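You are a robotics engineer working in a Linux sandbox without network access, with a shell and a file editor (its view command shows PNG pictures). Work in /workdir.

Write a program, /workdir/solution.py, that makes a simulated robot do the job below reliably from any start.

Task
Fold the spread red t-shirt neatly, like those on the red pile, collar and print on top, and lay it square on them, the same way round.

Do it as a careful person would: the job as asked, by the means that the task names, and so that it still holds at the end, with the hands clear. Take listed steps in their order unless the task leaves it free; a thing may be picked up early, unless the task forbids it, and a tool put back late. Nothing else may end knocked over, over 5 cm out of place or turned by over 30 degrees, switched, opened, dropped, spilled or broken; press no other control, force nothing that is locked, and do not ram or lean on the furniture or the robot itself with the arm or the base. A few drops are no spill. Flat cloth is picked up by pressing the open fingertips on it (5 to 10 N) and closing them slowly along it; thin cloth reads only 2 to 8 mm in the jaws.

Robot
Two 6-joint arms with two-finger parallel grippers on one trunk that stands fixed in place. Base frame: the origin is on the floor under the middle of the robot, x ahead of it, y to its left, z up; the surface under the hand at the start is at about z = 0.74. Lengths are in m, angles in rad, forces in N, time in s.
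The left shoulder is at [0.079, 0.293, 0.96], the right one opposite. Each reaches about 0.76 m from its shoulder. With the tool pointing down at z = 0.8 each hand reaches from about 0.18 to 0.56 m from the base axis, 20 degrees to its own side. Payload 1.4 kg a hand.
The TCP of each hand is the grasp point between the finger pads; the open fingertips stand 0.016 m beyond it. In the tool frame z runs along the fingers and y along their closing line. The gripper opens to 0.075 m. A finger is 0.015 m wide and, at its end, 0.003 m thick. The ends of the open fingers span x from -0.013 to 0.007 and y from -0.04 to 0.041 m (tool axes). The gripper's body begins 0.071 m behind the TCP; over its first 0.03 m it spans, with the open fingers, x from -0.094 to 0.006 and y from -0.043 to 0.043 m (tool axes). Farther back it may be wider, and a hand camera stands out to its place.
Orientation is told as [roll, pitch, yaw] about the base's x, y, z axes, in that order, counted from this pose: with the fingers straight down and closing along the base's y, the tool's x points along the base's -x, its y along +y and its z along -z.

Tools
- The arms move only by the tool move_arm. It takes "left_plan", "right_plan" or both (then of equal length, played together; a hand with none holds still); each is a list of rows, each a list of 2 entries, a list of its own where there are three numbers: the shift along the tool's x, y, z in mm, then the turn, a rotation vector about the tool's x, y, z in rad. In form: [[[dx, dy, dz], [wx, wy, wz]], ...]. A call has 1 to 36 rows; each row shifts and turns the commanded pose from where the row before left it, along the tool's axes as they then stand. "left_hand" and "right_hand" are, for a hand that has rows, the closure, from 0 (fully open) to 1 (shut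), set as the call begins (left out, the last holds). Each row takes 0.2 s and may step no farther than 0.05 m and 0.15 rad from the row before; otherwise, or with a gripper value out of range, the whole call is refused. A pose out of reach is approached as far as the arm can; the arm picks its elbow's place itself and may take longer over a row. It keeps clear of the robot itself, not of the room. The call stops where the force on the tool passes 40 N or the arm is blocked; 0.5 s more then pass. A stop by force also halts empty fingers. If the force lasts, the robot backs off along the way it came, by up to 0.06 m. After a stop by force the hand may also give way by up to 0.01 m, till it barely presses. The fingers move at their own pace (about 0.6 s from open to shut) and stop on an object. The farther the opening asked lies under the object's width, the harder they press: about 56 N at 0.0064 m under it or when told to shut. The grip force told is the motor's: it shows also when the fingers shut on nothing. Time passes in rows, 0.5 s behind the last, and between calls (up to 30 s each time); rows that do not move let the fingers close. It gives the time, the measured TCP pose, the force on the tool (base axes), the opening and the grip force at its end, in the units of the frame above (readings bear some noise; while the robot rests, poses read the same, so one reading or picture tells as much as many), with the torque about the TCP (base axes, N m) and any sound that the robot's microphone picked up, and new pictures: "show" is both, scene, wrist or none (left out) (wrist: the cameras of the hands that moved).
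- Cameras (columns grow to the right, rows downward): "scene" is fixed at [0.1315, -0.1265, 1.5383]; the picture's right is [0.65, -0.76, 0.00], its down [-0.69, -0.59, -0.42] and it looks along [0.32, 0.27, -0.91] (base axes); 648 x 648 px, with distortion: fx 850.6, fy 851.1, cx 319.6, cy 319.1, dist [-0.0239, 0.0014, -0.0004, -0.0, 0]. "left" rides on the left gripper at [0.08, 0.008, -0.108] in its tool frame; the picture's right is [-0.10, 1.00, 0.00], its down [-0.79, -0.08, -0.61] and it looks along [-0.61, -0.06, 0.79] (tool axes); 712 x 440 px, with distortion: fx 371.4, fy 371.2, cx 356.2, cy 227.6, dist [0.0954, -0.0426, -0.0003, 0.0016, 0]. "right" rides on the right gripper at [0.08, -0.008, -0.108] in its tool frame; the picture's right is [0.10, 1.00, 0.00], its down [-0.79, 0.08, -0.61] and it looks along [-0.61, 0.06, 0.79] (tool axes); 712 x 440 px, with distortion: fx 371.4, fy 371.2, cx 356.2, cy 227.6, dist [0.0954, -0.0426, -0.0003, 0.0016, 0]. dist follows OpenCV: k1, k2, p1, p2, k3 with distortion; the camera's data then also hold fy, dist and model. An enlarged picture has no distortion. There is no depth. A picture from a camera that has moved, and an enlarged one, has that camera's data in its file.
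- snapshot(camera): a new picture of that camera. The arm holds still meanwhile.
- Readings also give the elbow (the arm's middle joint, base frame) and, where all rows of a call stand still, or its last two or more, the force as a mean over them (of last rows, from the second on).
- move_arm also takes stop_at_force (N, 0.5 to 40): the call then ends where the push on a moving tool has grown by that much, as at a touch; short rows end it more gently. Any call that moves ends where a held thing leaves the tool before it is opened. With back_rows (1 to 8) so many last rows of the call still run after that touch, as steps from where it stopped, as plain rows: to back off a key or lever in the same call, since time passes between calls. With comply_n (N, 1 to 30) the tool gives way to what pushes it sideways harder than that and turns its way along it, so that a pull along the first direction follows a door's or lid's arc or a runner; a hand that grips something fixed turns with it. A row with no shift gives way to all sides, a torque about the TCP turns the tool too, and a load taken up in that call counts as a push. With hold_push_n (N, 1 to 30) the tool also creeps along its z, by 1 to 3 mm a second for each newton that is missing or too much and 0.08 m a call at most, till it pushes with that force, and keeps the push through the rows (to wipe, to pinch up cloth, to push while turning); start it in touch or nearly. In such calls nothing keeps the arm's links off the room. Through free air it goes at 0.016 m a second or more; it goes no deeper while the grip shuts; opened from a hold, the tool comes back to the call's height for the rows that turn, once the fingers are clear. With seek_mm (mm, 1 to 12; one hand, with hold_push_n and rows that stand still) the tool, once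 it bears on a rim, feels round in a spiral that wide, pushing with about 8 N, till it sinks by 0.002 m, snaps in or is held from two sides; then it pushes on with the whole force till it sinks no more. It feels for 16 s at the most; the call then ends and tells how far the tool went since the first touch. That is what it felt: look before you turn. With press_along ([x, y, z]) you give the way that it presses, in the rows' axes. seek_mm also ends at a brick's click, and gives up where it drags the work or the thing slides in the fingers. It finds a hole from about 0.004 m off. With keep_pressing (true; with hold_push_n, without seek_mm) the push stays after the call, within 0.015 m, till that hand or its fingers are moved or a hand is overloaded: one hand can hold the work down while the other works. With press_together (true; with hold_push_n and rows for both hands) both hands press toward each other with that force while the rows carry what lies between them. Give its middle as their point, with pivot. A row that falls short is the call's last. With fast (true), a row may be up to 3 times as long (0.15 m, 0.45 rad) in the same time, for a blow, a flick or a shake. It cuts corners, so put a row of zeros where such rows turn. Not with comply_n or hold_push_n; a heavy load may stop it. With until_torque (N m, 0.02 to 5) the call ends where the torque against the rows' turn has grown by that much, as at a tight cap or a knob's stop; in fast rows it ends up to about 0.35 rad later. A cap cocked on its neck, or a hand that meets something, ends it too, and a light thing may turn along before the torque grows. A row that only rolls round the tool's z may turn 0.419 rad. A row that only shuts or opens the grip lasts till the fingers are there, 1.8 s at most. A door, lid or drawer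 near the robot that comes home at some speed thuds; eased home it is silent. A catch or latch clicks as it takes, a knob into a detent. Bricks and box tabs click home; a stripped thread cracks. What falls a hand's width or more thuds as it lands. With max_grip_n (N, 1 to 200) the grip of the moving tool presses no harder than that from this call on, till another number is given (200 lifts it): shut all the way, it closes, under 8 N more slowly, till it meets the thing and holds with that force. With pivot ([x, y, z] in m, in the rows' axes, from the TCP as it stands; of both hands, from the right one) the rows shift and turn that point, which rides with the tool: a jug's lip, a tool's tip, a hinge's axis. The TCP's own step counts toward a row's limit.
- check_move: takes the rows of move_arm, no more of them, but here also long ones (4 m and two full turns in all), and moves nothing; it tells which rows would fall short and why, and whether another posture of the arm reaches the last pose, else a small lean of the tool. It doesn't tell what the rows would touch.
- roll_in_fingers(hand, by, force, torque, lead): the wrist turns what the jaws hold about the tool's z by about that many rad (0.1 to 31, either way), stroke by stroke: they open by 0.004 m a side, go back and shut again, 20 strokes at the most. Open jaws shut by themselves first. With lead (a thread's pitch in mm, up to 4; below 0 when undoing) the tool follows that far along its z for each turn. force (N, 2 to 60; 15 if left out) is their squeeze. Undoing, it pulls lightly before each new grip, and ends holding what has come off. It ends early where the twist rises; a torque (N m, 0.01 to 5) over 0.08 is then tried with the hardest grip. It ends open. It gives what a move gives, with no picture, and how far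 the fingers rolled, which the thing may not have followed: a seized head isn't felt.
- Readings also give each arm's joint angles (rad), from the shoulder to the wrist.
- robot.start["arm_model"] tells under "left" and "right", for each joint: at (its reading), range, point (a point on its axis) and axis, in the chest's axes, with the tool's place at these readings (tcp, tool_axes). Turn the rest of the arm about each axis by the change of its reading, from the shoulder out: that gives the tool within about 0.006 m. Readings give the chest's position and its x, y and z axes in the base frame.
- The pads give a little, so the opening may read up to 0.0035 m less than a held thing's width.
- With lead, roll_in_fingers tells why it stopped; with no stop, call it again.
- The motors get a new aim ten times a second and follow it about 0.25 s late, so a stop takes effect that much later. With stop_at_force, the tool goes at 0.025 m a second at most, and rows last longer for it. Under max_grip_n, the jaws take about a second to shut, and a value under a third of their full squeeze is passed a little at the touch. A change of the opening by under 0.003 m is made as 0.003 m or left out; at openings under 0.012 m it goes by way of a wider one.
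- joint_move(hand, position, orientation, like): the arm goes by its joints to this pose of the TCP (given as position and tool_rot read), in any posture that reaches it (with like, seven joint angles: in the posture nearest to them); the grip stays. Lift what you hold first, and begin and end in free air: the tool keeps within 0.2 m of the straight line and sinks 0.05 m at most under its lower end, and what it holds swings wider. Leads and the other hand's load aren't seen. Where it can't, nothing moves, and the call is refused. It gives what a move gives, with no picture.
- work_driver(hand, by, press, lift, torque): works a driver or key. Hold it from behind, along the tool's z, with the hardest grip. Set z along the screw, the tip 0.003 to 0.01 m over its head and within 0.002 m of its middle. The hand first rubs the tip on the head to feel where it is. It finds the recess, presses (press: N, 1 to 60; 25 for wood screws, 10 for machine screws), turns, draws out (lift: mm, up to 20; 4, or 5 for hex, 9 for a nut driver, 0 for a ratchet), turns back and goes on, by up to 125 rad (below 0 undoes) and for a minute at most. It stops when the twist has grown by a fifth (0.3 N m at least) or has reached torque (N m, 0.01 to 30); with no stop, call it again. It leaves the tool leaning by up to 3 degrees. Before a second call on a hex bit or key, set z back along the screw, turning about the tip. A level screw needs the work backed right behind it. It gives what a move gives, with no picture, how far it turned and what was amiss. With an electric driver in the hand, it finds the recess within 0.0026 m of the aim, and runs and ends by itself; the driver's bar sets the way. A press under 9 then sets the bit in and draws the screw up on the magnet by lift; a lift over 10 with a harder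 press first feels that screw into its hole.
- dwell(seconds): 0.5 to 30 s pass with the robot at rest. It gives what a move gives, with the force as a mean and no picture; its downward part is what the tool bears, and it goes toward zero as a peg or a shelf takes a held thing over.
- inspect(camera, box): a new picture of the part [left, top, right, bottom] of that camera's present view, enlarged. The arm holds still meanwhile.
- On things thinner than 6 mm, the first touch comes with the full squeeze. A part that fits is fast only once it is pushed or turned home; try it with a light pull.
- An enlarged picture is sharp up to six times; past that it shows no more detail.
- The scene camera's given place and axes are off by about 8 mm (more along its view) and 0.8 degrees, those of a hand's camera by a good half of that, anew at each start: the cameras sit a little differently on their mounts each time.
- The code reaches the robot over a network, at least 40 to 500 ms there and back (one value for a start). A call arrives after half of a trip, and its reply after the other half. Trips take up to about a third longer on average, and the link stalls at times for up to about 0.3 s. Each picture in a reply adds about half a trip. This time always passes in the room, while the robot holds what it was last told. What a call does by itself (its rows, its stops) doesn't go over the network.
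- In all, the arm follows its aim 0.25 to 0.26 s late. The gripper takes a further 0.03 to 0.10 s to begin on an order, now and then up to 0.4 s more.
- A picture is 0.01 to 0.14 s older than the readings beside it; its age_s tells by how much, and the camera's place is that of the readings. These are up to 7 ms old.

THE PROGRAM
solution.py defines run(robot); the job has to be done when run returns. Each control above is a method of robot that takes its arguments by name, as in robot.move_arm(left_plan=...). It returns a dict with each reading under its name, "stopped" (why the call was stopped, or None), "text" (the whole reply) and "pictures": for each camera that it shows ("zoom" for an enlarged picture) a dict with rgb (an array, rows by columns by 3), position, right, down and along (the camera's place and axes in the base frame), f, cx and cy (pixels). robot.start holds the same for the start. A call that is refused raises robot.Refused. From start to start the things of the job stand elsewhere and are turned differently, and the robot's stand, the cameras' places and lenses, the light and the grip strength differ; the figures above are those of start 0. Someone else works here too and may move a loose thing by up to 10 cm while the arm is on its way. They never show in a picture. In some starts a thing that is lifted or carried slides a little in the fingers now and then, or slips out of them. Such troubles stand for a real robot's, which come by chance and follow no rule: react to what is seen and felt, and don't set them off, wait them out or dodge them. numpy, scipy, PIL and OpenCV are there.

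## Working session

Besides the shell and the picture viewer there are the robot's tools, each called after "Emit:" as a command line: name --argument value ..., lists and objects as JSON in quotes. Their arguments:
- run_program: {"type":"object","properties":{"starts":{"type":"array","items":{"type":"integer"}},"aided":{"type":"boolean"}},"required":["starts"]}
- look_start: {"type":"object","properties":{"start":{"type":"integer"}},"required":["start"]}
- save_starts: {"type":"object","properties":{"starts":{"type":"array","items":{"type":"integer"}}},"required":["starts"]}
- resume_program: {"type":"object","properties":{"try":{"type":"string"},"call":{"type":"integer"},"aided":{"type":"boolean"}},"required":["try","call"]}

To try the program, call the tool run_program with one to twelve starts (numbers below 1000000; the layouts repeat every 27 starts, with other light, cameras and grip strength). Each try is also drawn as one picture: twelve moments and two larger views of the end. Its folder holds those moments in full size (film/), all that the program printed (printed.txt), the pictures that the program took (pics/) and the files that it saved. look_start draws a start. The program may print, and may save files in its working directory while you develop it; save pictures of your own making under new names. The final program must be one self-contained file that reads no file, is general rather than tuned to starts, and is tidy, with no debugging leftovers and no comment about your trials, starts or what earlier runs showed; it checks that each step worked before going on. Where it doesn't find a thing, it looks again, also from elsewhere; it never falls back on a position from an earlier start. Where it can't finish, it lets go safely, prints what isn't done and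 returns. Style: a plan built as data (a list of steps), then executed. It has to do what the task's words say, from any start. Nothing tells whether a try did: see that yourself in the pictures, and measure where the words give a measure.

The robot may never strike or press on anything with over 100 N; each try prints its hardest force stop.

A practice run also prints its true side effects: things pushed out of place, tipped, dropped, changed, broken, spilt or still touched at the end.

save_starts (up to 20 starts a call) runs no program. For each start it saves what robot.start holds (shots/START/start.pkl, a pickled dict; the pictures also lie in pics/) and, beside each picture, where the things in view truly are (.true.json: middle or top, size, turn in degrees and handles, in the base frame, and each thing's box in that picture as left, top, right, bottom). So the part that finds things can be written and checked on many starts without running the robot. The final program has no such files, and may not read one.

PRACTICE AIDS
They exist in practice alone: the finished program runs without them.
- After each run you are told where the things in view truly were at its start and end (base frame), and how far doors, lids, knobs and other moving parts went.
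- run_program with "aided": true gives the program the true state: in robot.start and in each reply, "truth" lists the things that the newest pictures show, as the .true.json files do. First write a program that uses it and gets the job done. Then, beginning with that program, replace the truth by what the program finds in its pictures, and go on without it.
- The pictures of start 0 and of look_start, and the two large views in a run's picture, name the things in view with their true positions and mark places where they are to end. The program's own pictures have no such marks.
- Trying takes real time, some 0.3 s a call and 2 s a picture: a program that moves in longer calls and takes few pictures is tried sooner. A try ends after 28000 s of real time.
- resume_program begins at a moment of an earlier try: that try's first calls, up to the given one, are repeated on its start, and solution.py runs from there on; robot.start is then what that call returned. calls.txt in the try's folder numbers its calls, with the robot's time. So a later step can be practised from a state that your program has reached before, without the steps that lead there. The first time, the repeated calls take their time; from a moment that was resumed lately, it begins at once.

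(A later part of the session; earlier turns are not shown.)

View /workdir/dev/m.png

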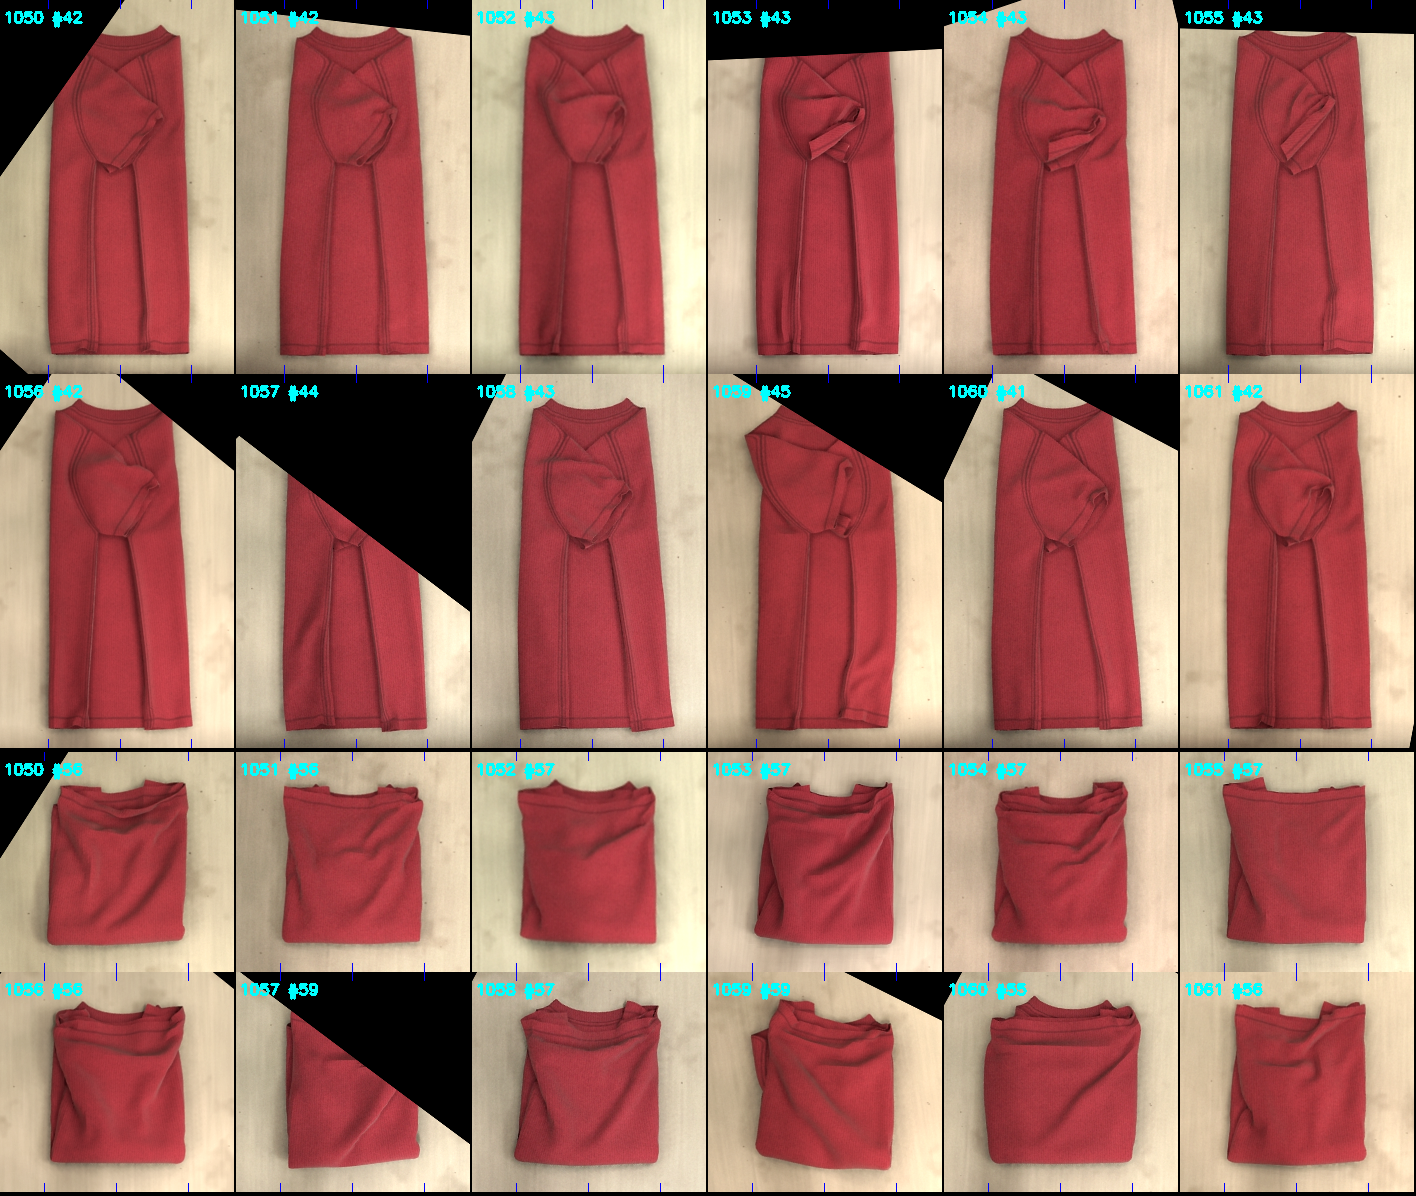

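```bash
cd /workdir && ls && cat mk.sh && cat src/a_motion.py
```

```text
dev
mk.sh
pics
runs
shots
solution.py
src
start0
#!/bin/bash
# dev build: mk.sh 'VARIANTS=...'
cd /workdir; cat src/a_motion.py src/b_vision.py src/c_job.py dev/wrap.py > solution.py; echo "${1:-VARIANTS=[{\}]}" >> solution.py
import numpy as np
import cv2
from scipy.ndimage import map_coordinates
from scipy.spatial.transform import Rotation

HANDS = ("left", "right")
TABLE_Z = 0.74
MAX_GAP = 0.075
TIP = np.array([-0.003, 0.0, 0.016])        # middle of the fingertips, in tool axes
DOWN = np.diag([-1.0, 1.0, -1.0])           # tool axes with the fingers straight down
PLATE_FRONT, PLATE_LOW, PLATE_TOP = 0.165, 0.80, 0.868   # the plate that carries the arms
LAG = np.tile([0.003, 0.010, 0.007, 0.004, 0.005, 0.004], 2)   # by which friction holds each joint back

# Balls that cover an arm: link (upper arm, forearm, wrist, hand), centre in its axes, radius.
BALLS = [(0, .13, 0, 0, .04), (0, .26, 0, 0, .055),
         (1, .077, 0, .02, .037), (1, .14, 0, .035, .04), (1, .2, 0, 0, .035),
         (2, .005, 0, 0, .048), (2, .04, 0, -.08, .03), (2, .071, 0, -.075, .037),
         (2, .046, 0, -.006, .03),
         (3, -.046, 0, -.152, .035), (3, -.046, 0, -.115, .032),
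         (3, -.08, .032, -.084, .02), (3, -.08, -.032, -.084, .02),
         (3, -.008, .028, -.08, .018), (3, -.008, -.028, -.08, .018),
         (3, .085, 0, -.108, .02), (3, .035, 0, -.12, .01),
         (3, 0, .025, -.04, .014), (3, 0, -.025, -.04, .014), (3, 0, 0, 0, .015)]
RADII = np.array([ball[4] for ball in BALLS])
BULKY = slice(0, 17)                        # all but the fingers


class Failure(Exception):
    """A step could not be done."""


def turn(vector):
    return Rotation.from_rotvec(vector).as_matrix()


def turn_vector(matrix):
    return Rotation.from_matrix(matrix).as_rotvec()


def wrap(angle):
    return (angle + np.pi) % (2 * np.pi) - np.pi


def unit(angle):
    return np.array([np.cos(angle), np.sin(angle)])


def spin(angle):
    return np.array([unit(angle), unit(angle + np.pi / 2)]).T


def attitude(R):
    """Yaw of the closing line, its slope (lean), and the tool's tilt about it."""
    return np.stack([np.arctan2(-R[..., 0, 1], R[..., 1, 1]),
                     np.arcsin(np.clip(R[..., 2, 1], -1, 1)),
                     np.arctan2(-R[..., 2, 0], -R[..., 2, 2])], -1)


# ---------------------------------------------------------------- moving the arms

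class Goal:
    """Where the fingertips are wanted, in which attitude, and how much each part matters."""

    def __init__(self, place, z, yaw=0.0, lean=0.0, tilt=0.0, care=(1.0, 1.0, 1.0), firm=1.0):
        self.tip = np.array([place[0], place[1], z], float)
        self.angles = np.array([yaw, lean, tilt], float)
        self.care = np.array(care, float)
        self.firm = firm


class Arm:
    """Forward kinematics of one arm, for many postures at once."""

    JOINTS = [0, 1, 3, 4, 5, 6]

    def __init__(self, model, chest):
        self.at, self.range, point, axis = (np.array(model[key], float)[self.JOINTS]
                                            for key in ("at", "range", "point", "axis"))
        self.point = point + chest
        axis /= np.linalg.norm(axis, axis=1)[:, None]
        self.cross = np.array([np.cross(np.eye(3), a) for a in axis])
        self.tcp = np.array(model["tcp"]) + chest
        self.axes = Rotation.from_matrix(np.array(model["tool_axes"]).T).as_matrix()
        self.offset = np.zeros(6)           # what the true joint angles have over their readings
        p, pitch = self.point, axis[3]
        frames = []
        for origin, x in ((p[1], p[2] - p[1]), (p[2], p[3] - p[2]),
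                          (p[3], axis[4] * np.sign(axis[4] @ (p[4] - p[3])))):
            x = x / np.linalg.norm(x)
            frames.append((origin, np.c_[x, pitch, np.cross(x, pitch)]))
        frames.append((self.tcp, self.axes))
        self.balls = np.array([frames[b[0]][0] + frames[b[0]][1] @ b[1:4] for b in BALLS])
        self.ball_joint = np.array([(1, 2, 3, 5)[b[0]] for b in BALLS])

    def place(self, postures):
        """Fingertips, tool axes and ball centres for each row of joint angles."""
        n = len(postures)
        R, t = np.tile(np.eye(3), (n, 1, 1)), np.zeros((n, 3))
        balls = np.empty((n, len(BALLS), 3))
        for i, K in enumerate(self.cross):
            a = (postures[:, i] - self.at[i])[:, None, None]
            Q = np.eye(3) + np.sin(a) * K + (1 - np.cos(a)) * (K @ K)
            t = t + np.einsum("nij,nj->ni", R, self.point[i] - Q @ self.point[i])
            R = R @ Q
            mine = self.ball_joint == i
            balls[:, mine] = np.einsum("nij,kj->nki", R, self.balls[mine]) + t[:, None]
        return R @ (self.tcp + self.axes @ TIP) + t, R @ self.axes, balls

    def pose(self, joints):
        tip, R, _ = self.place(joints[None])
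        return tip[0], R[0]


class Planner:
    """Finds postures of both arms that meet their goals and keep clear of everything else."""

    def __init__(self, start):
        chest = np.array(start["chest position"])
        self.arms = {h: Arm(start["arm_model"][h], chest) for h in HANDS}
        self.obstacles = []                 # boxes as (middle, half size)

    @staticmethod
    def joints(q, hand):
        return q[..., :6] if hand == "left" else q[..., 6:]

    def pose(self, q, hand):
        """Where the fingertips truly are at these readings, and the tool's axes."""
        arm = self.arms[hand]
        return arm.pose(self.joints(q, hand) + arm.offset)

    def _misfit(self, q, goals, before, stay):
        parts, balls = [stay * (q - before)], []
        for hand, arm in self.arms.items():
            joints = self.joints(q, hand)
            tip, R, centres = arm.place(joints + arm.offset)
            balls.append(centres)
            goal = goals.get(hand)
            if goal is None:
                parts.append(300 * (joints - self.joints(before, hand)))
                continue
            parts += [400 * goal.firm * (tip - goal.tip), goal.care * wrap(attitude(R) - goal.angles)]
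            slack = np.minimum(joints - arm.range[:, 0], arm.range[:, 1] - joints)
            parts.append(40 * np.minimum(slack - 0.1, 0))
            parts.append([1.5, 10] * np.minimum(joints[:, 2:3] - [1.0, 0.62], 0))
            x, z = centres[:, 2:, 0], centres[:, 2:, 2]
            off = np.stack([x - PLATE_FRONT, np.maximum(z - PLATE_TOP, PLATE_LOW - z)], -1)
            parts.append(200 * np.minimum(self._outside(off) - RADII[2:] - 0.015, 0))
            parts.append(200 * np.minimum(centres[:, BULKY, 2] - RADII[BULKY] - TABLE_Z - 0.02, 0))
            for middle, half in self.obstacles:
                off = np.abs(centres[:, BULKY] - middle) - half
                parts.append(200 * np.minimum(self._outside(off) - RADII[BULKY] - 0.012, 0))
        apart = np.linalg.norm(balls[0][:, :, None] - balls[1][:, None], axis=-1)
        apart = apart - RADII[:, None] - RADII[None]
        parts.append(200 * np.minimum(apart.min(axis=2) - 0.035, 0))
        return np.hstack(parts)

    @staticmethod
    def _outside(off):
        return np.linalg.norm(np.maximum(off, 0), axis=-1) + np.minimum(off.max(axis=-1), 0)

    def solve(self, goals, before, stay=0.3):
        """The twelve joint angles, near those before, that fit the goals best."""
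        q, damping = before.copy(), 1.0
        for _ in range(60):
            r = self._misfit(np.vstack([q, q + 1e-5 * np.eye(12)]), goals, before, stay)
            J = (r[1:] - r[0]).T / 1e-5
            tries = damping * np.array([0.03, 0.3, 3.0, 30.0, 300.0, 3000.0])
            steps = np.array([np.linalg.solve(J.T @ J + d * np.eye(12), -J.T @ r[0]) for d in tries])
            steps *= np.minimum(1, 0.3 / (np.abs(steps).max(axis=1, keepdims=True) + 1e-12))
            costs = (self._misfit(q + steps, goals, before, stay) ** 2).sum(axis=1)
            best = costs.argmin()
            if costs[best] > r[0] @ r[0] - 1e-5:
                break
            q, damping = q + steps[best], float(np.clip(tries[best], 0.1, 1e3))
        return q

    def route(self, waypoints, q, stride):
        """Postures along straight lines through the waypoints (each a goal for the same hands)."""
        postures, last = [], None
        for goals in waypoints:
            here = {h: self.pose(q, h) for h in goals}
            begin = {h: last[h].angles if last else attitude(here[h][1]) for h in goals}
            count = max(max(np.linalg.norm(g.tip - here[h][0]) / stride,
                            abs(g.angles[0] - begin[h][0]) / 0.3,
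                            np.linalg.norm(g.angles[1:] - begin[h][1:]) / 0.14) for h, g in goals.items())
            count = max(1, int(np.ceil(count - 0.05)))
            for i in range(1, count + 1):
                s = i / count
                between = {h: Goal((1 - s) * here[h][0] + s * g.tip, (1 - s) * here[h][0][2] + s * g.tip[2],
                                   *(begin[h] + s * (g.angles - begin[h])), care=g.care, firm=g.firm)
                           for h, g in goals.items()}
                q = self.solve(between, q, stay=0.3 if i < count else 0.1)
                postures.append(q)
            last = goals
        return postures


class Body:
    """Moves the real arms along planned routes and keeps the latest readings."""

    def __init__(self, robot):
        self.robot = robot
        self.reading = robot.start
        self.planner = Planner(robot.start)
        self.way = np.zeros(12)             # the way that each joint moved last
        self.aim = {h: self.commanded(self.posture(), h) for h in HANDS}

    def posture(self):
        return np.concatenate([np.array(self.reading[h + "_joint angles"])[Arm.JOINTS] for h in HANDS])

    def commanded(self, q, hand):
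        """The TCP and tool axes that the robot reckons for these joint angles."""
        tip, R = self.planner.arms[hand].pose(self.planner.joints(q, hand))
        return tip - R @ TIP, R

    def pose(self, hand):
        return self.planner.pose(self.posture(), hand)

    def tip(self, hand):
        return self.pose(hand)[0]

    def gap(self, hand):
        return self.reading[hand + "_finger_gap"]

    def here(self, hand, shift=(0, 0), rise=0.0, **options):
        """A goal at, or near, where the hand is now."""
        tip, R = self.pose(hand)
        return Goal(tip[:2] + shift, tip[2] + rise, *attitude(R), **options)

    def send(self, rows, gaps=None, **options):
        """One call of move_arm. Tells whether it ran to its end."""
        for hand, gap in (gaps or {}).items():
            options[hand + "_hand"] = float(np.clip(1 - gap / MAX_GAP, 0, 1))
        self.reading = self.robot.move_arm(**{h + "_plan": r for h, r in rows.items()}, **options)
        done = not self.reading["stopped"] and "out of reach" not in self.reading["text"]
        for hand in rows:
            p, R = self.aim[hand]
            if done and "hold_push_n" in options:
                way = R @ options.get("press_along", [0, 0, 1])
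                self.aim[hand] = p + way * ((self.commanded(self.posture(), hand)[0] - p) @ way + 0.003), R
            else:
                (p1, R1), gain = self.commanded(self.posture() + LAG * self.way, hand), 0.6 if done else 1.0
                self.aim[hand] = p + gain * (p1 - p), R @ turn(gain * turn_vector(R.T @ R1))
        return done

    def wait(self, hands, count=1, **options):
        return self.send({h: [[[0, 0, 0], [0, 0, 0]]] * count for h in hands}, **options)

    def play(self, poses, show="none", **options):
        """Commands equally long lists of (TCP, axes), one for each moving hand."""
        rows, ends = {h: [] for h in poses}, []
        now = {h: self.aim[h] for h in poses}
        for step in zip(*poses.values()):
            step = dict(zip(poses, step))
            shift = {h: p - now[h][0] for h, (p, R) in step.items()}
            twist = {h: turn_vector(now[h][1].T @ R) for h, (p, R) in step.items()}
            count = int(max(max(np.linalg.norm(shift[h]) / 0.049, np.linalg.norm(twist[h]) / 0.148)
                            for h in step)) + 1
            for i in range(count):
                ends.append({})
                for h in step:
                    p, R = now[h]
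                    rows[h].append([(1000 * (R @ turn(twist[h] * i / count)).T @ shift[h] / count).tolist(),
                                    (twist[h] / count).tolist()])
                    ends[-1][h] = p + shift[h] * (i + 1) / count, R @ turn(twist[h] * (i + 1) / count)
            now = step
        for i in range(0, len(ends), 36):
            self.aim.update(ends[i:i + 36][-1])
            if not self.send({h: r[i:i + 36] for h, r in rows.items()},
                             show=show if i + 36 >= len(ends) else "none", **options):
                return False
        return True

    def move(self, waypoints, stride=0.045, **options):
        """Goes through the waypoints, leading each joint by its lag. Tells whether it got through."""
        if isinstance(waypoints, dict):
            waypoints = [waypoints]
        last, poses = self.posture(), {h: [] for h in waypoints[0]}
        for q in self.planner.route(waypoints, last, stride):
            self.way = np.clip(self.way + (q - last) / 0.004, -1, 1)
            last = q
            for hand in poses:
                poses[hand].append(self.commanded(q + LAG * self.way, hand))
        return self.play(poses, **options)

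    def shove(self, waypoints, stride, **options):
        """Like move, for hands that bear on something: what the command is ahead of them stays."""
        first = self.posture()
        postures = self.planner.route(waypoints, first, stride)
        poses = {}
        for hand in waypoints[0]:
            (p0, R0), (p, R) = self.commanded(first, hand), self.aim[hand]
            poses[hand] = [(pi + p - p0, R @ R0.T @ Ri) for pi, Ri in (self.commanded(q, hand) for q in postures)]
        return self.play(poses, **options)

    def settle(self, goals, within=0.003, **options):
        """Makes up for what the soft joints leave short of these goals. Tells what is left."""
        for tried in range(3):
            error = max(np.linalg.norm(g.tip - self.tip(h)) for h, g in goals.items())
            if error < within * (1 + tried / 2) or tried == 2:
                return error
            self.move(goals, **options)
```

```bash
cd /workdir && cat src/b_vision.py
```

```text
# ---------------------------------------------------------------- shapes

# Half of the spread shirt's outline, as (along, across) from the middle of the hem.
HALF_OUTLINE = np.array([(0, .182), (.29, .182), (.275, .219), (.375, .278), (.452, .148),
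                         (.485, .066), (.498, .057), (.487, .03), (.484, 0)])
SHOULDER = 0.47                             # from the hem to where a side fold meets the shoulder
OPEN = 1.0                                  # stands for a fold line that is not there yet


def outline_distances():
    """A map of the signed distance to the spread shirt's outline, in steps of 1 mm."""
    corners = np.vstack([HALF_OUTLINE, HALF_OUTLINE[-2::-1] * [1, -1]]) + [0.2, 0.45]
    inside = cv2.fillPoly(np.zeros((900, 900), np.uint8), [np.int32(corners[:, ::-1] * 1000)], 1)
    depth = [cv2.distanceTransform(m, cv2.DIST_L2, cv2.DIST_MASK_PRECISE) for m in (1 - inside, inside)]
    return cv2.GaussianBlur(depth[0] - depth[1], (0, 0), 1.0) / 1000


OUTLINE = outline_distances()


class Shape:
    """Something flat that lies on the table: place, heading and sizes in one vector, and its heights."""

    def __init__(self, values, heights):
        self.values = np.array(values, float)
        self.heights = heights

    @property
    def heading(self):
        return self.values[2]

    @property
    def sizes(self):
        return self.values[3:]

    def at(self, along, across=0.0):
        return self.values[:2] + spin(self.heading) @ [along, across]

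    def own(self, points):
        return (points - self.values[:2]) @ spin(self.heading)

    def changed(self, values):
        return type(self)(values, self.heights)

    def moved(self, middle, heading):
        """The same shape with its middle and heading as given."""
        return self.changed([*(middle - self.MIDDLE * unit(heading)), heading, *self.sizes])

    def toward(self, other, share):
        """The same shape, this share of the way to the other's place and heading."""
        return self.moved(self.middle + share * (other.middle - self.middle),
                          self.heading + share * (other.heading - self.heading))

    @property
    def middle(self):
        return self.at(self.MIDDLE)


class Shirt(Shape):
    """The shirt at full length. Sizes: its left and its right fold line, each at hem and shoulder."""

    MIDDLE = 0.255

    def edge(self, side, along):
        """How far from the centre line that side is folded."""
        hem, shoulder = self.sizes[:2] if side > 0 else self.sizes[2:]
        return hem + (shoulder - hem) * along / SHOULDER

    def distance(self, points):
        along, across = self.own(points).T
        spread = map_coordinates(OUTLINE, [along * 1000 + 200, across * 1000 + 450], order=1, mode="nearest")
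        return np.max([spread, across - self.edge(1, along), -across - self.edge(-1, along)], axis=0)

    def spread(self):
        return np.where(self.sizes < OPEN / 2, 0.01, 0.0)


class Packet(Shape):
    """A folded shirt or a pile of them, headed toward the collar. Sizes: length, width and flare."""

    MIDDLE = 0.0
    ROUNDING = 0.01

    def edge(self, along):
        """Half the width there."""
        return (self.sizes[1] + self.sizes[2] * along) / 2

    def distance(self, points):
        along, across = self.own(points).T
        off = np.c_[np.abs(along) - self.sizes[0] / 2, np.abs(across) - self.edge(along)] + self.ROUNDING
        return np.linalg.norm(np.maximum(off, 0), axis=1) + np.minimum(off.max(axis=1), 0) - self.ROUNDING

    def spread(self):
        return np.array([0.015, 0.015, 0.05])


# ---------------------------------------------------------------- seeing

CELL = 0.005
GRID = np.stack(np.meshgrid(np.arange(-0.1, 1.1, CELL), np.arange(-1.0, 0.8, CELL), indexing="ij"), -1)


def fit(misfit, guess, spread, weight, scales=(0.02, 0.008, 0.004, 0.003)):
    """Robust least squares: the values, each within about its spread of the guess, of least misfit."""
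    free = np.diag(spread)[spread > 0]
    x = np.zeros(len(free))
    for scale in scales:
        for _ in range(3):
            r = misfit(guess + x @ free)
            J = np.array([misfit(guess + x @ free + 0.01 * step) - r for step in free]).T / 0.01
            w = weight * scale ** 2 / (scale ** 2 + r ** 2) ** 2
            x -= np.linalg.solve(J.T @ (w[:, None] * J) + np.eye(len(x)), J.T @ (w * r) + x)
    return guess + x @ free


class View:
    """One picture: where it shows red cloth and bare table, and the sight lines along their border."""

    def __init__(self, eyes, name, picture, q):
        self.eyes, self.name, self.q = eyes, name, q
        self.told = np.array(picture["position"]), np.array([picture[k] for k in ("right", "down", "along")]).T
        self.lens = np.array([[picture["f"], 0, picture["cx"]],
                              [0, picture.get("fy", picture["f"]), picture["cy"]], [0, 0, 1]])
        self.distortion = np.array(picture.get("dist", np.zeros(5)), float)
        colour = cv2.GaussianBlur(np.float32(picture["rgb"]), (0, 0), 1.0)
        red, green = colour[..., 0], colour[..., 1]
        cloth = cv2.morphologyEx(np.uint8((red - green) / (red + 8) > 0.36), cv2.MORPH_OPEN, np.ones((3, 3)))
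        borders = [c for c in cv2.findContours(cloth, cv2.RETR_EXTERNAL, cv2.CHAIN_APPROX_NONE)[0] if len(c) > 60]
        filled = cv2.drawContours(np.zeros_like(cloth), borders, -1, 1, cv2.FILLED)
        free = self._clear_of_arms(cloth.shape)
        bright = green > 0.5 * np.percentile(green[cloth == 0], 80)
        table = np.uint8(bright & (filled == 0) & free)
        self.kind = np.float32(filled & free) - table
        self.printed = np.float32(bright & (filled > cloth) & free)
        beside_table = cv2.dilate(cv2.erode(table, np.ones((3, 3))), np.ones((9, 9))) & free
        beside_table[:2] = beside_table[-2:] = beside_table[:, :2] = beside_table[:, -2:] = 0
        pixels = np.vstack([c[:, 0] for c in borders] + [np.zeros((1, 2), int)])
        pixels = pixels[beside_table[pixels[:, 1], pixels[:, 0]] > 0][::5]
        self.lines = np.ones((len(pixels), 3))
        if len(pixels):
            self.lines[:, :2] = cv2.undistortPoints(np.float64(pixels[:, None]), self.lens, self.distortion)[:, 0]

    def _clear_of_arms(self, size):
        free = np.ones(size, np.uint8)
        for hand, arm in self.eyes.planner.arms.items():
            if hand != self.name:
                balls = arm.place((Planner.joints(self.q, hand) + arm.offset)[None])[2][0]
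                pixels, depths = self.project(balls)
                for pixel, depth, radius in zip(pixels, depths, RADII):
                    if depth > 0.05 and np.abs(pixel).max() < 2000:
                        cv2.circle(free, np.int32(pixel).tolist(), int(self.lens[0, 0] * (radius + 0.025) / depth), 0, -1)
        return free > 0

    def camera(self, errors=None):
        """The camera's true place and axes, given the errors of its mount and of its arm's joints."""
        errors = self.eyes.errors[self.name] if errors is None else errors
        place, axes = self.told
        if self.name == "scene":
            return place + errors[:3], turn(errors[3:6]) @ axes
        joints = Planner.joints(self.q, self.name)
        tips, (told, true), _ = self.eyes.planner.arms[self.name].place(np.array([joints, joints + errors[6:]]))
        return tips[1] + true @ (told.T @ (place - tips[0]) + errors[:3]), true @ turn(errors[3:6]) @ told.T @ axes

    def project(self, points):
        place, axes = self.camera()
        x, y, depth = np.moveaxis((points - place) @ axes, -1, 0)
        x, y = x / np.maximum(depth, 1e-3), y / np.maximum(depth, 1e-3)
        r2 = np.minimum(x * x + y * y, 1.6)
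        gain = 1 + self.distortion[0] * r2 + self.distortion[1] * r2 ** 2
        return np.stack([x * gain, y * gain], -1) * self.lens.diagonal()[:2] + self.lens[:2, 2], depth

    def from_above(self, image, z):
        """What the image holds for each cell of the grid, taken to lie at that height."""
        pixels = np.float32(np.clip(self.project(np.dstack([GRID, np.full(GRID.shape[:2], z)]))[0], -9999, 9999))
        return cv2.remap(image, pixels[..., 0], pixels[..., 1], cv2.INTER_NEAREST)

    def border(self, heights, errors=None):
        """Where the border's sight lines cross each of these heights."""
        place, axes = self.camera(errors)
        lines = self.lines @ axes.T
        slope = lines[:, :2] / np.minimum(lines[:, 2:], -0.05)
        return np.array([place[:2] + slope * (z - place[2]) for z in heights])


def clearance(shape, border):
    """By how much each sight line passes the shape; below zero where it cuts into it."""
    return shape.distance(border.reshape(-1, 2)).reshape(border.shape[:2]).min(axis=0)


class Eyes:
    """Calibrates the three cameras and both arms, and finds shapes in their pictures."""

    # Place and turn of a camera on its mount; for a hand also the offsets of its arm's joints.
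    SCENE_SPREAD = np.array([0.009] * 3 + [0.012] * 3)
    HAND_SPREAD = np.array([0.004] * 3 + [0.006] * 3 + [0.01, 0.025, 0.03, 0.05, 0.05, 0.08])

    def __init__(self, body):
        self.body, self.planner = body, body.planner
        self.errors = {"scene": np.zeros(6), "left": np.zeros(12), "right": np.zeros(12)}

    def views(self):
        """The pictures that came with the latest reading."""
        return [View(self, name, picture, self.body.posture())
                for name, picture in self.body.reading["pictures"].items()]

    def search(self, views, expected, reach, swing, others=()):
        """The shape at the place and heading, this near to the expected, that covers the red best."""
        seen = np.sign(sum(v.from_above(v.kind, np.mean(expected.heights)) * (2 if v.name == "scene" else 1)
                           for v in views))
        for other in others:
            seen[other.distance(GRID.reshape(-1, 2)).reshape(seen.shape) < 0.025] = 0
        half = 70
        patch = (np.stack(np.indices((2 * half + 1,) * 2), -1).reshape(-1, 2) - half) * CELL
        middles = GRID[half:-half, half:-half]
        best = (-np.inf, None)
        for heading in expected.heading + np.arange(-swing, swing + 0.01, 0.08):
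            distance = expected.moved(np.zeros(2), heading).distance(patch).reshape(2 * half + 1, -1)
            score = cv2.matchTemplate(seen, np.float32(np.where(distance < 0, 1, -1.0 * (distance < 0.02))), cv2.TM_CCORR)
            away = np.linalg.norm(middles - expected.middle, axis=-1)
            score = np.where(away < reach, score - 50 * away, -np.inf)
            cell = np.unravel_index(score.argmax(), score.shape)
            best = max(best, (score[cell], expected.moved(middles[cell], heading)), key=lambda pair: pair[0])
        return best[1]

    def border(self, views, shape, others=(), within=0.05, focus=None):
        """The border lines that may belong to the shape, and how much each one counts."""
        borders, weights = [], []
        for view in views:
            border = view.border(shape.heights)
            near = np.abs(clearance(shape, border))
            mine = near < within
            for other in others:
                mine &= near < np.abs(clearance(other, view.border(other.heights)))
            if focus is not None:
                mine &= np.linalg.norm(border[0] - focus[0], axis=1) < focus[1]
            place = view.camera()[0]
            slant = np.linalg.norm(border[0] - place[:2], axis=1) / (place[2] - TABLE_Z)
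            borders.append(border[:, mine])
            weights.append(((0.3 if view.name == "scene" else 0.1) / (1 + slant ** 4))[mine])
        return np.concatenate(borders, axis=1), np.concatenate(weights)

    def refine(self, views, shape, others=(), spread=None, **options):
        """The shape fitted to the borders in the pictures, and the share of them that it meets."""
        border, weights = self.border(views, shape, others, **options)
        if len(weights) < 20:
            return shape, 0.0
        spread = np.r_[0.03, 0.03, 0.1, shape.spread()] if spread is None else spread
        shape = shape.changed(fit(lambda v: clearance(shape.changed(v), border), shape.values, spread, weights))
        return shape, weights @ (np.abs(clearance(shape, border)) < 0.008) / weights.sum()

    def calibrate(self, views, shirt, others):
        """Finds the errors of cameras and joints with which all views of the spread shirt agree."""
        parts = {"scene": slice(3, 9), "left": slice(9, 21), "right": slice(21, 33)}
        spread = np.r_[0.05, 0.05, 0.1, self.SCENE_SPREAD, self.HAND_SPREAD, self.HAND_SPREAD]
        mine, weights = [], []
        for view in views:
            border = view.border(shirt.heights)
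            near = np.abs(clearance(shirt, border))
            keep = (near < 0.08) & (np.linalg.norm(border[0] - view.camera()[0][:2], axis=1) < 0.65)
            for other in others:
                keep &= near < np.abs(clearance(other, view.border(other.heights)))
            mine.append(keep)
            weights.append(np.full(keep.sum(), 0.3 if view.name == "scene" else 0.1))
        borders = {}

        def misfits(values):
            moved = shirt.changed([*values[:3], *shirt.sizes])
            for i, view in enumerate(views):
                errors = values[parts[view.name]]
                key = (i, errors.tobytes())
                if key not in borders:
                    borders[key] = view.border(shirt.heights, errors)[:, mine[i]]
                yield clearance(moved, borders[key])

        values = fit(lambda v: np.concatenate(list(misfits(v))), np.r_[shirt.values[:3], np.zeros(30)],
                     spread, np.concatenate(weights), scales=(0.04, 0.02, 0.008, 0.004))
        self.errors = {name: values[part] for name, part in parts.items()}
        for hand, arm in self.planner.arms.items():
            arm.offset = self.errors[hand][6:]
        worst = max(np.median(np.abs(m)) for m in misfits(values) if len(m) > 20)
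        return shirt.changed([*values[:3], *shirt.sizes]), worst
```

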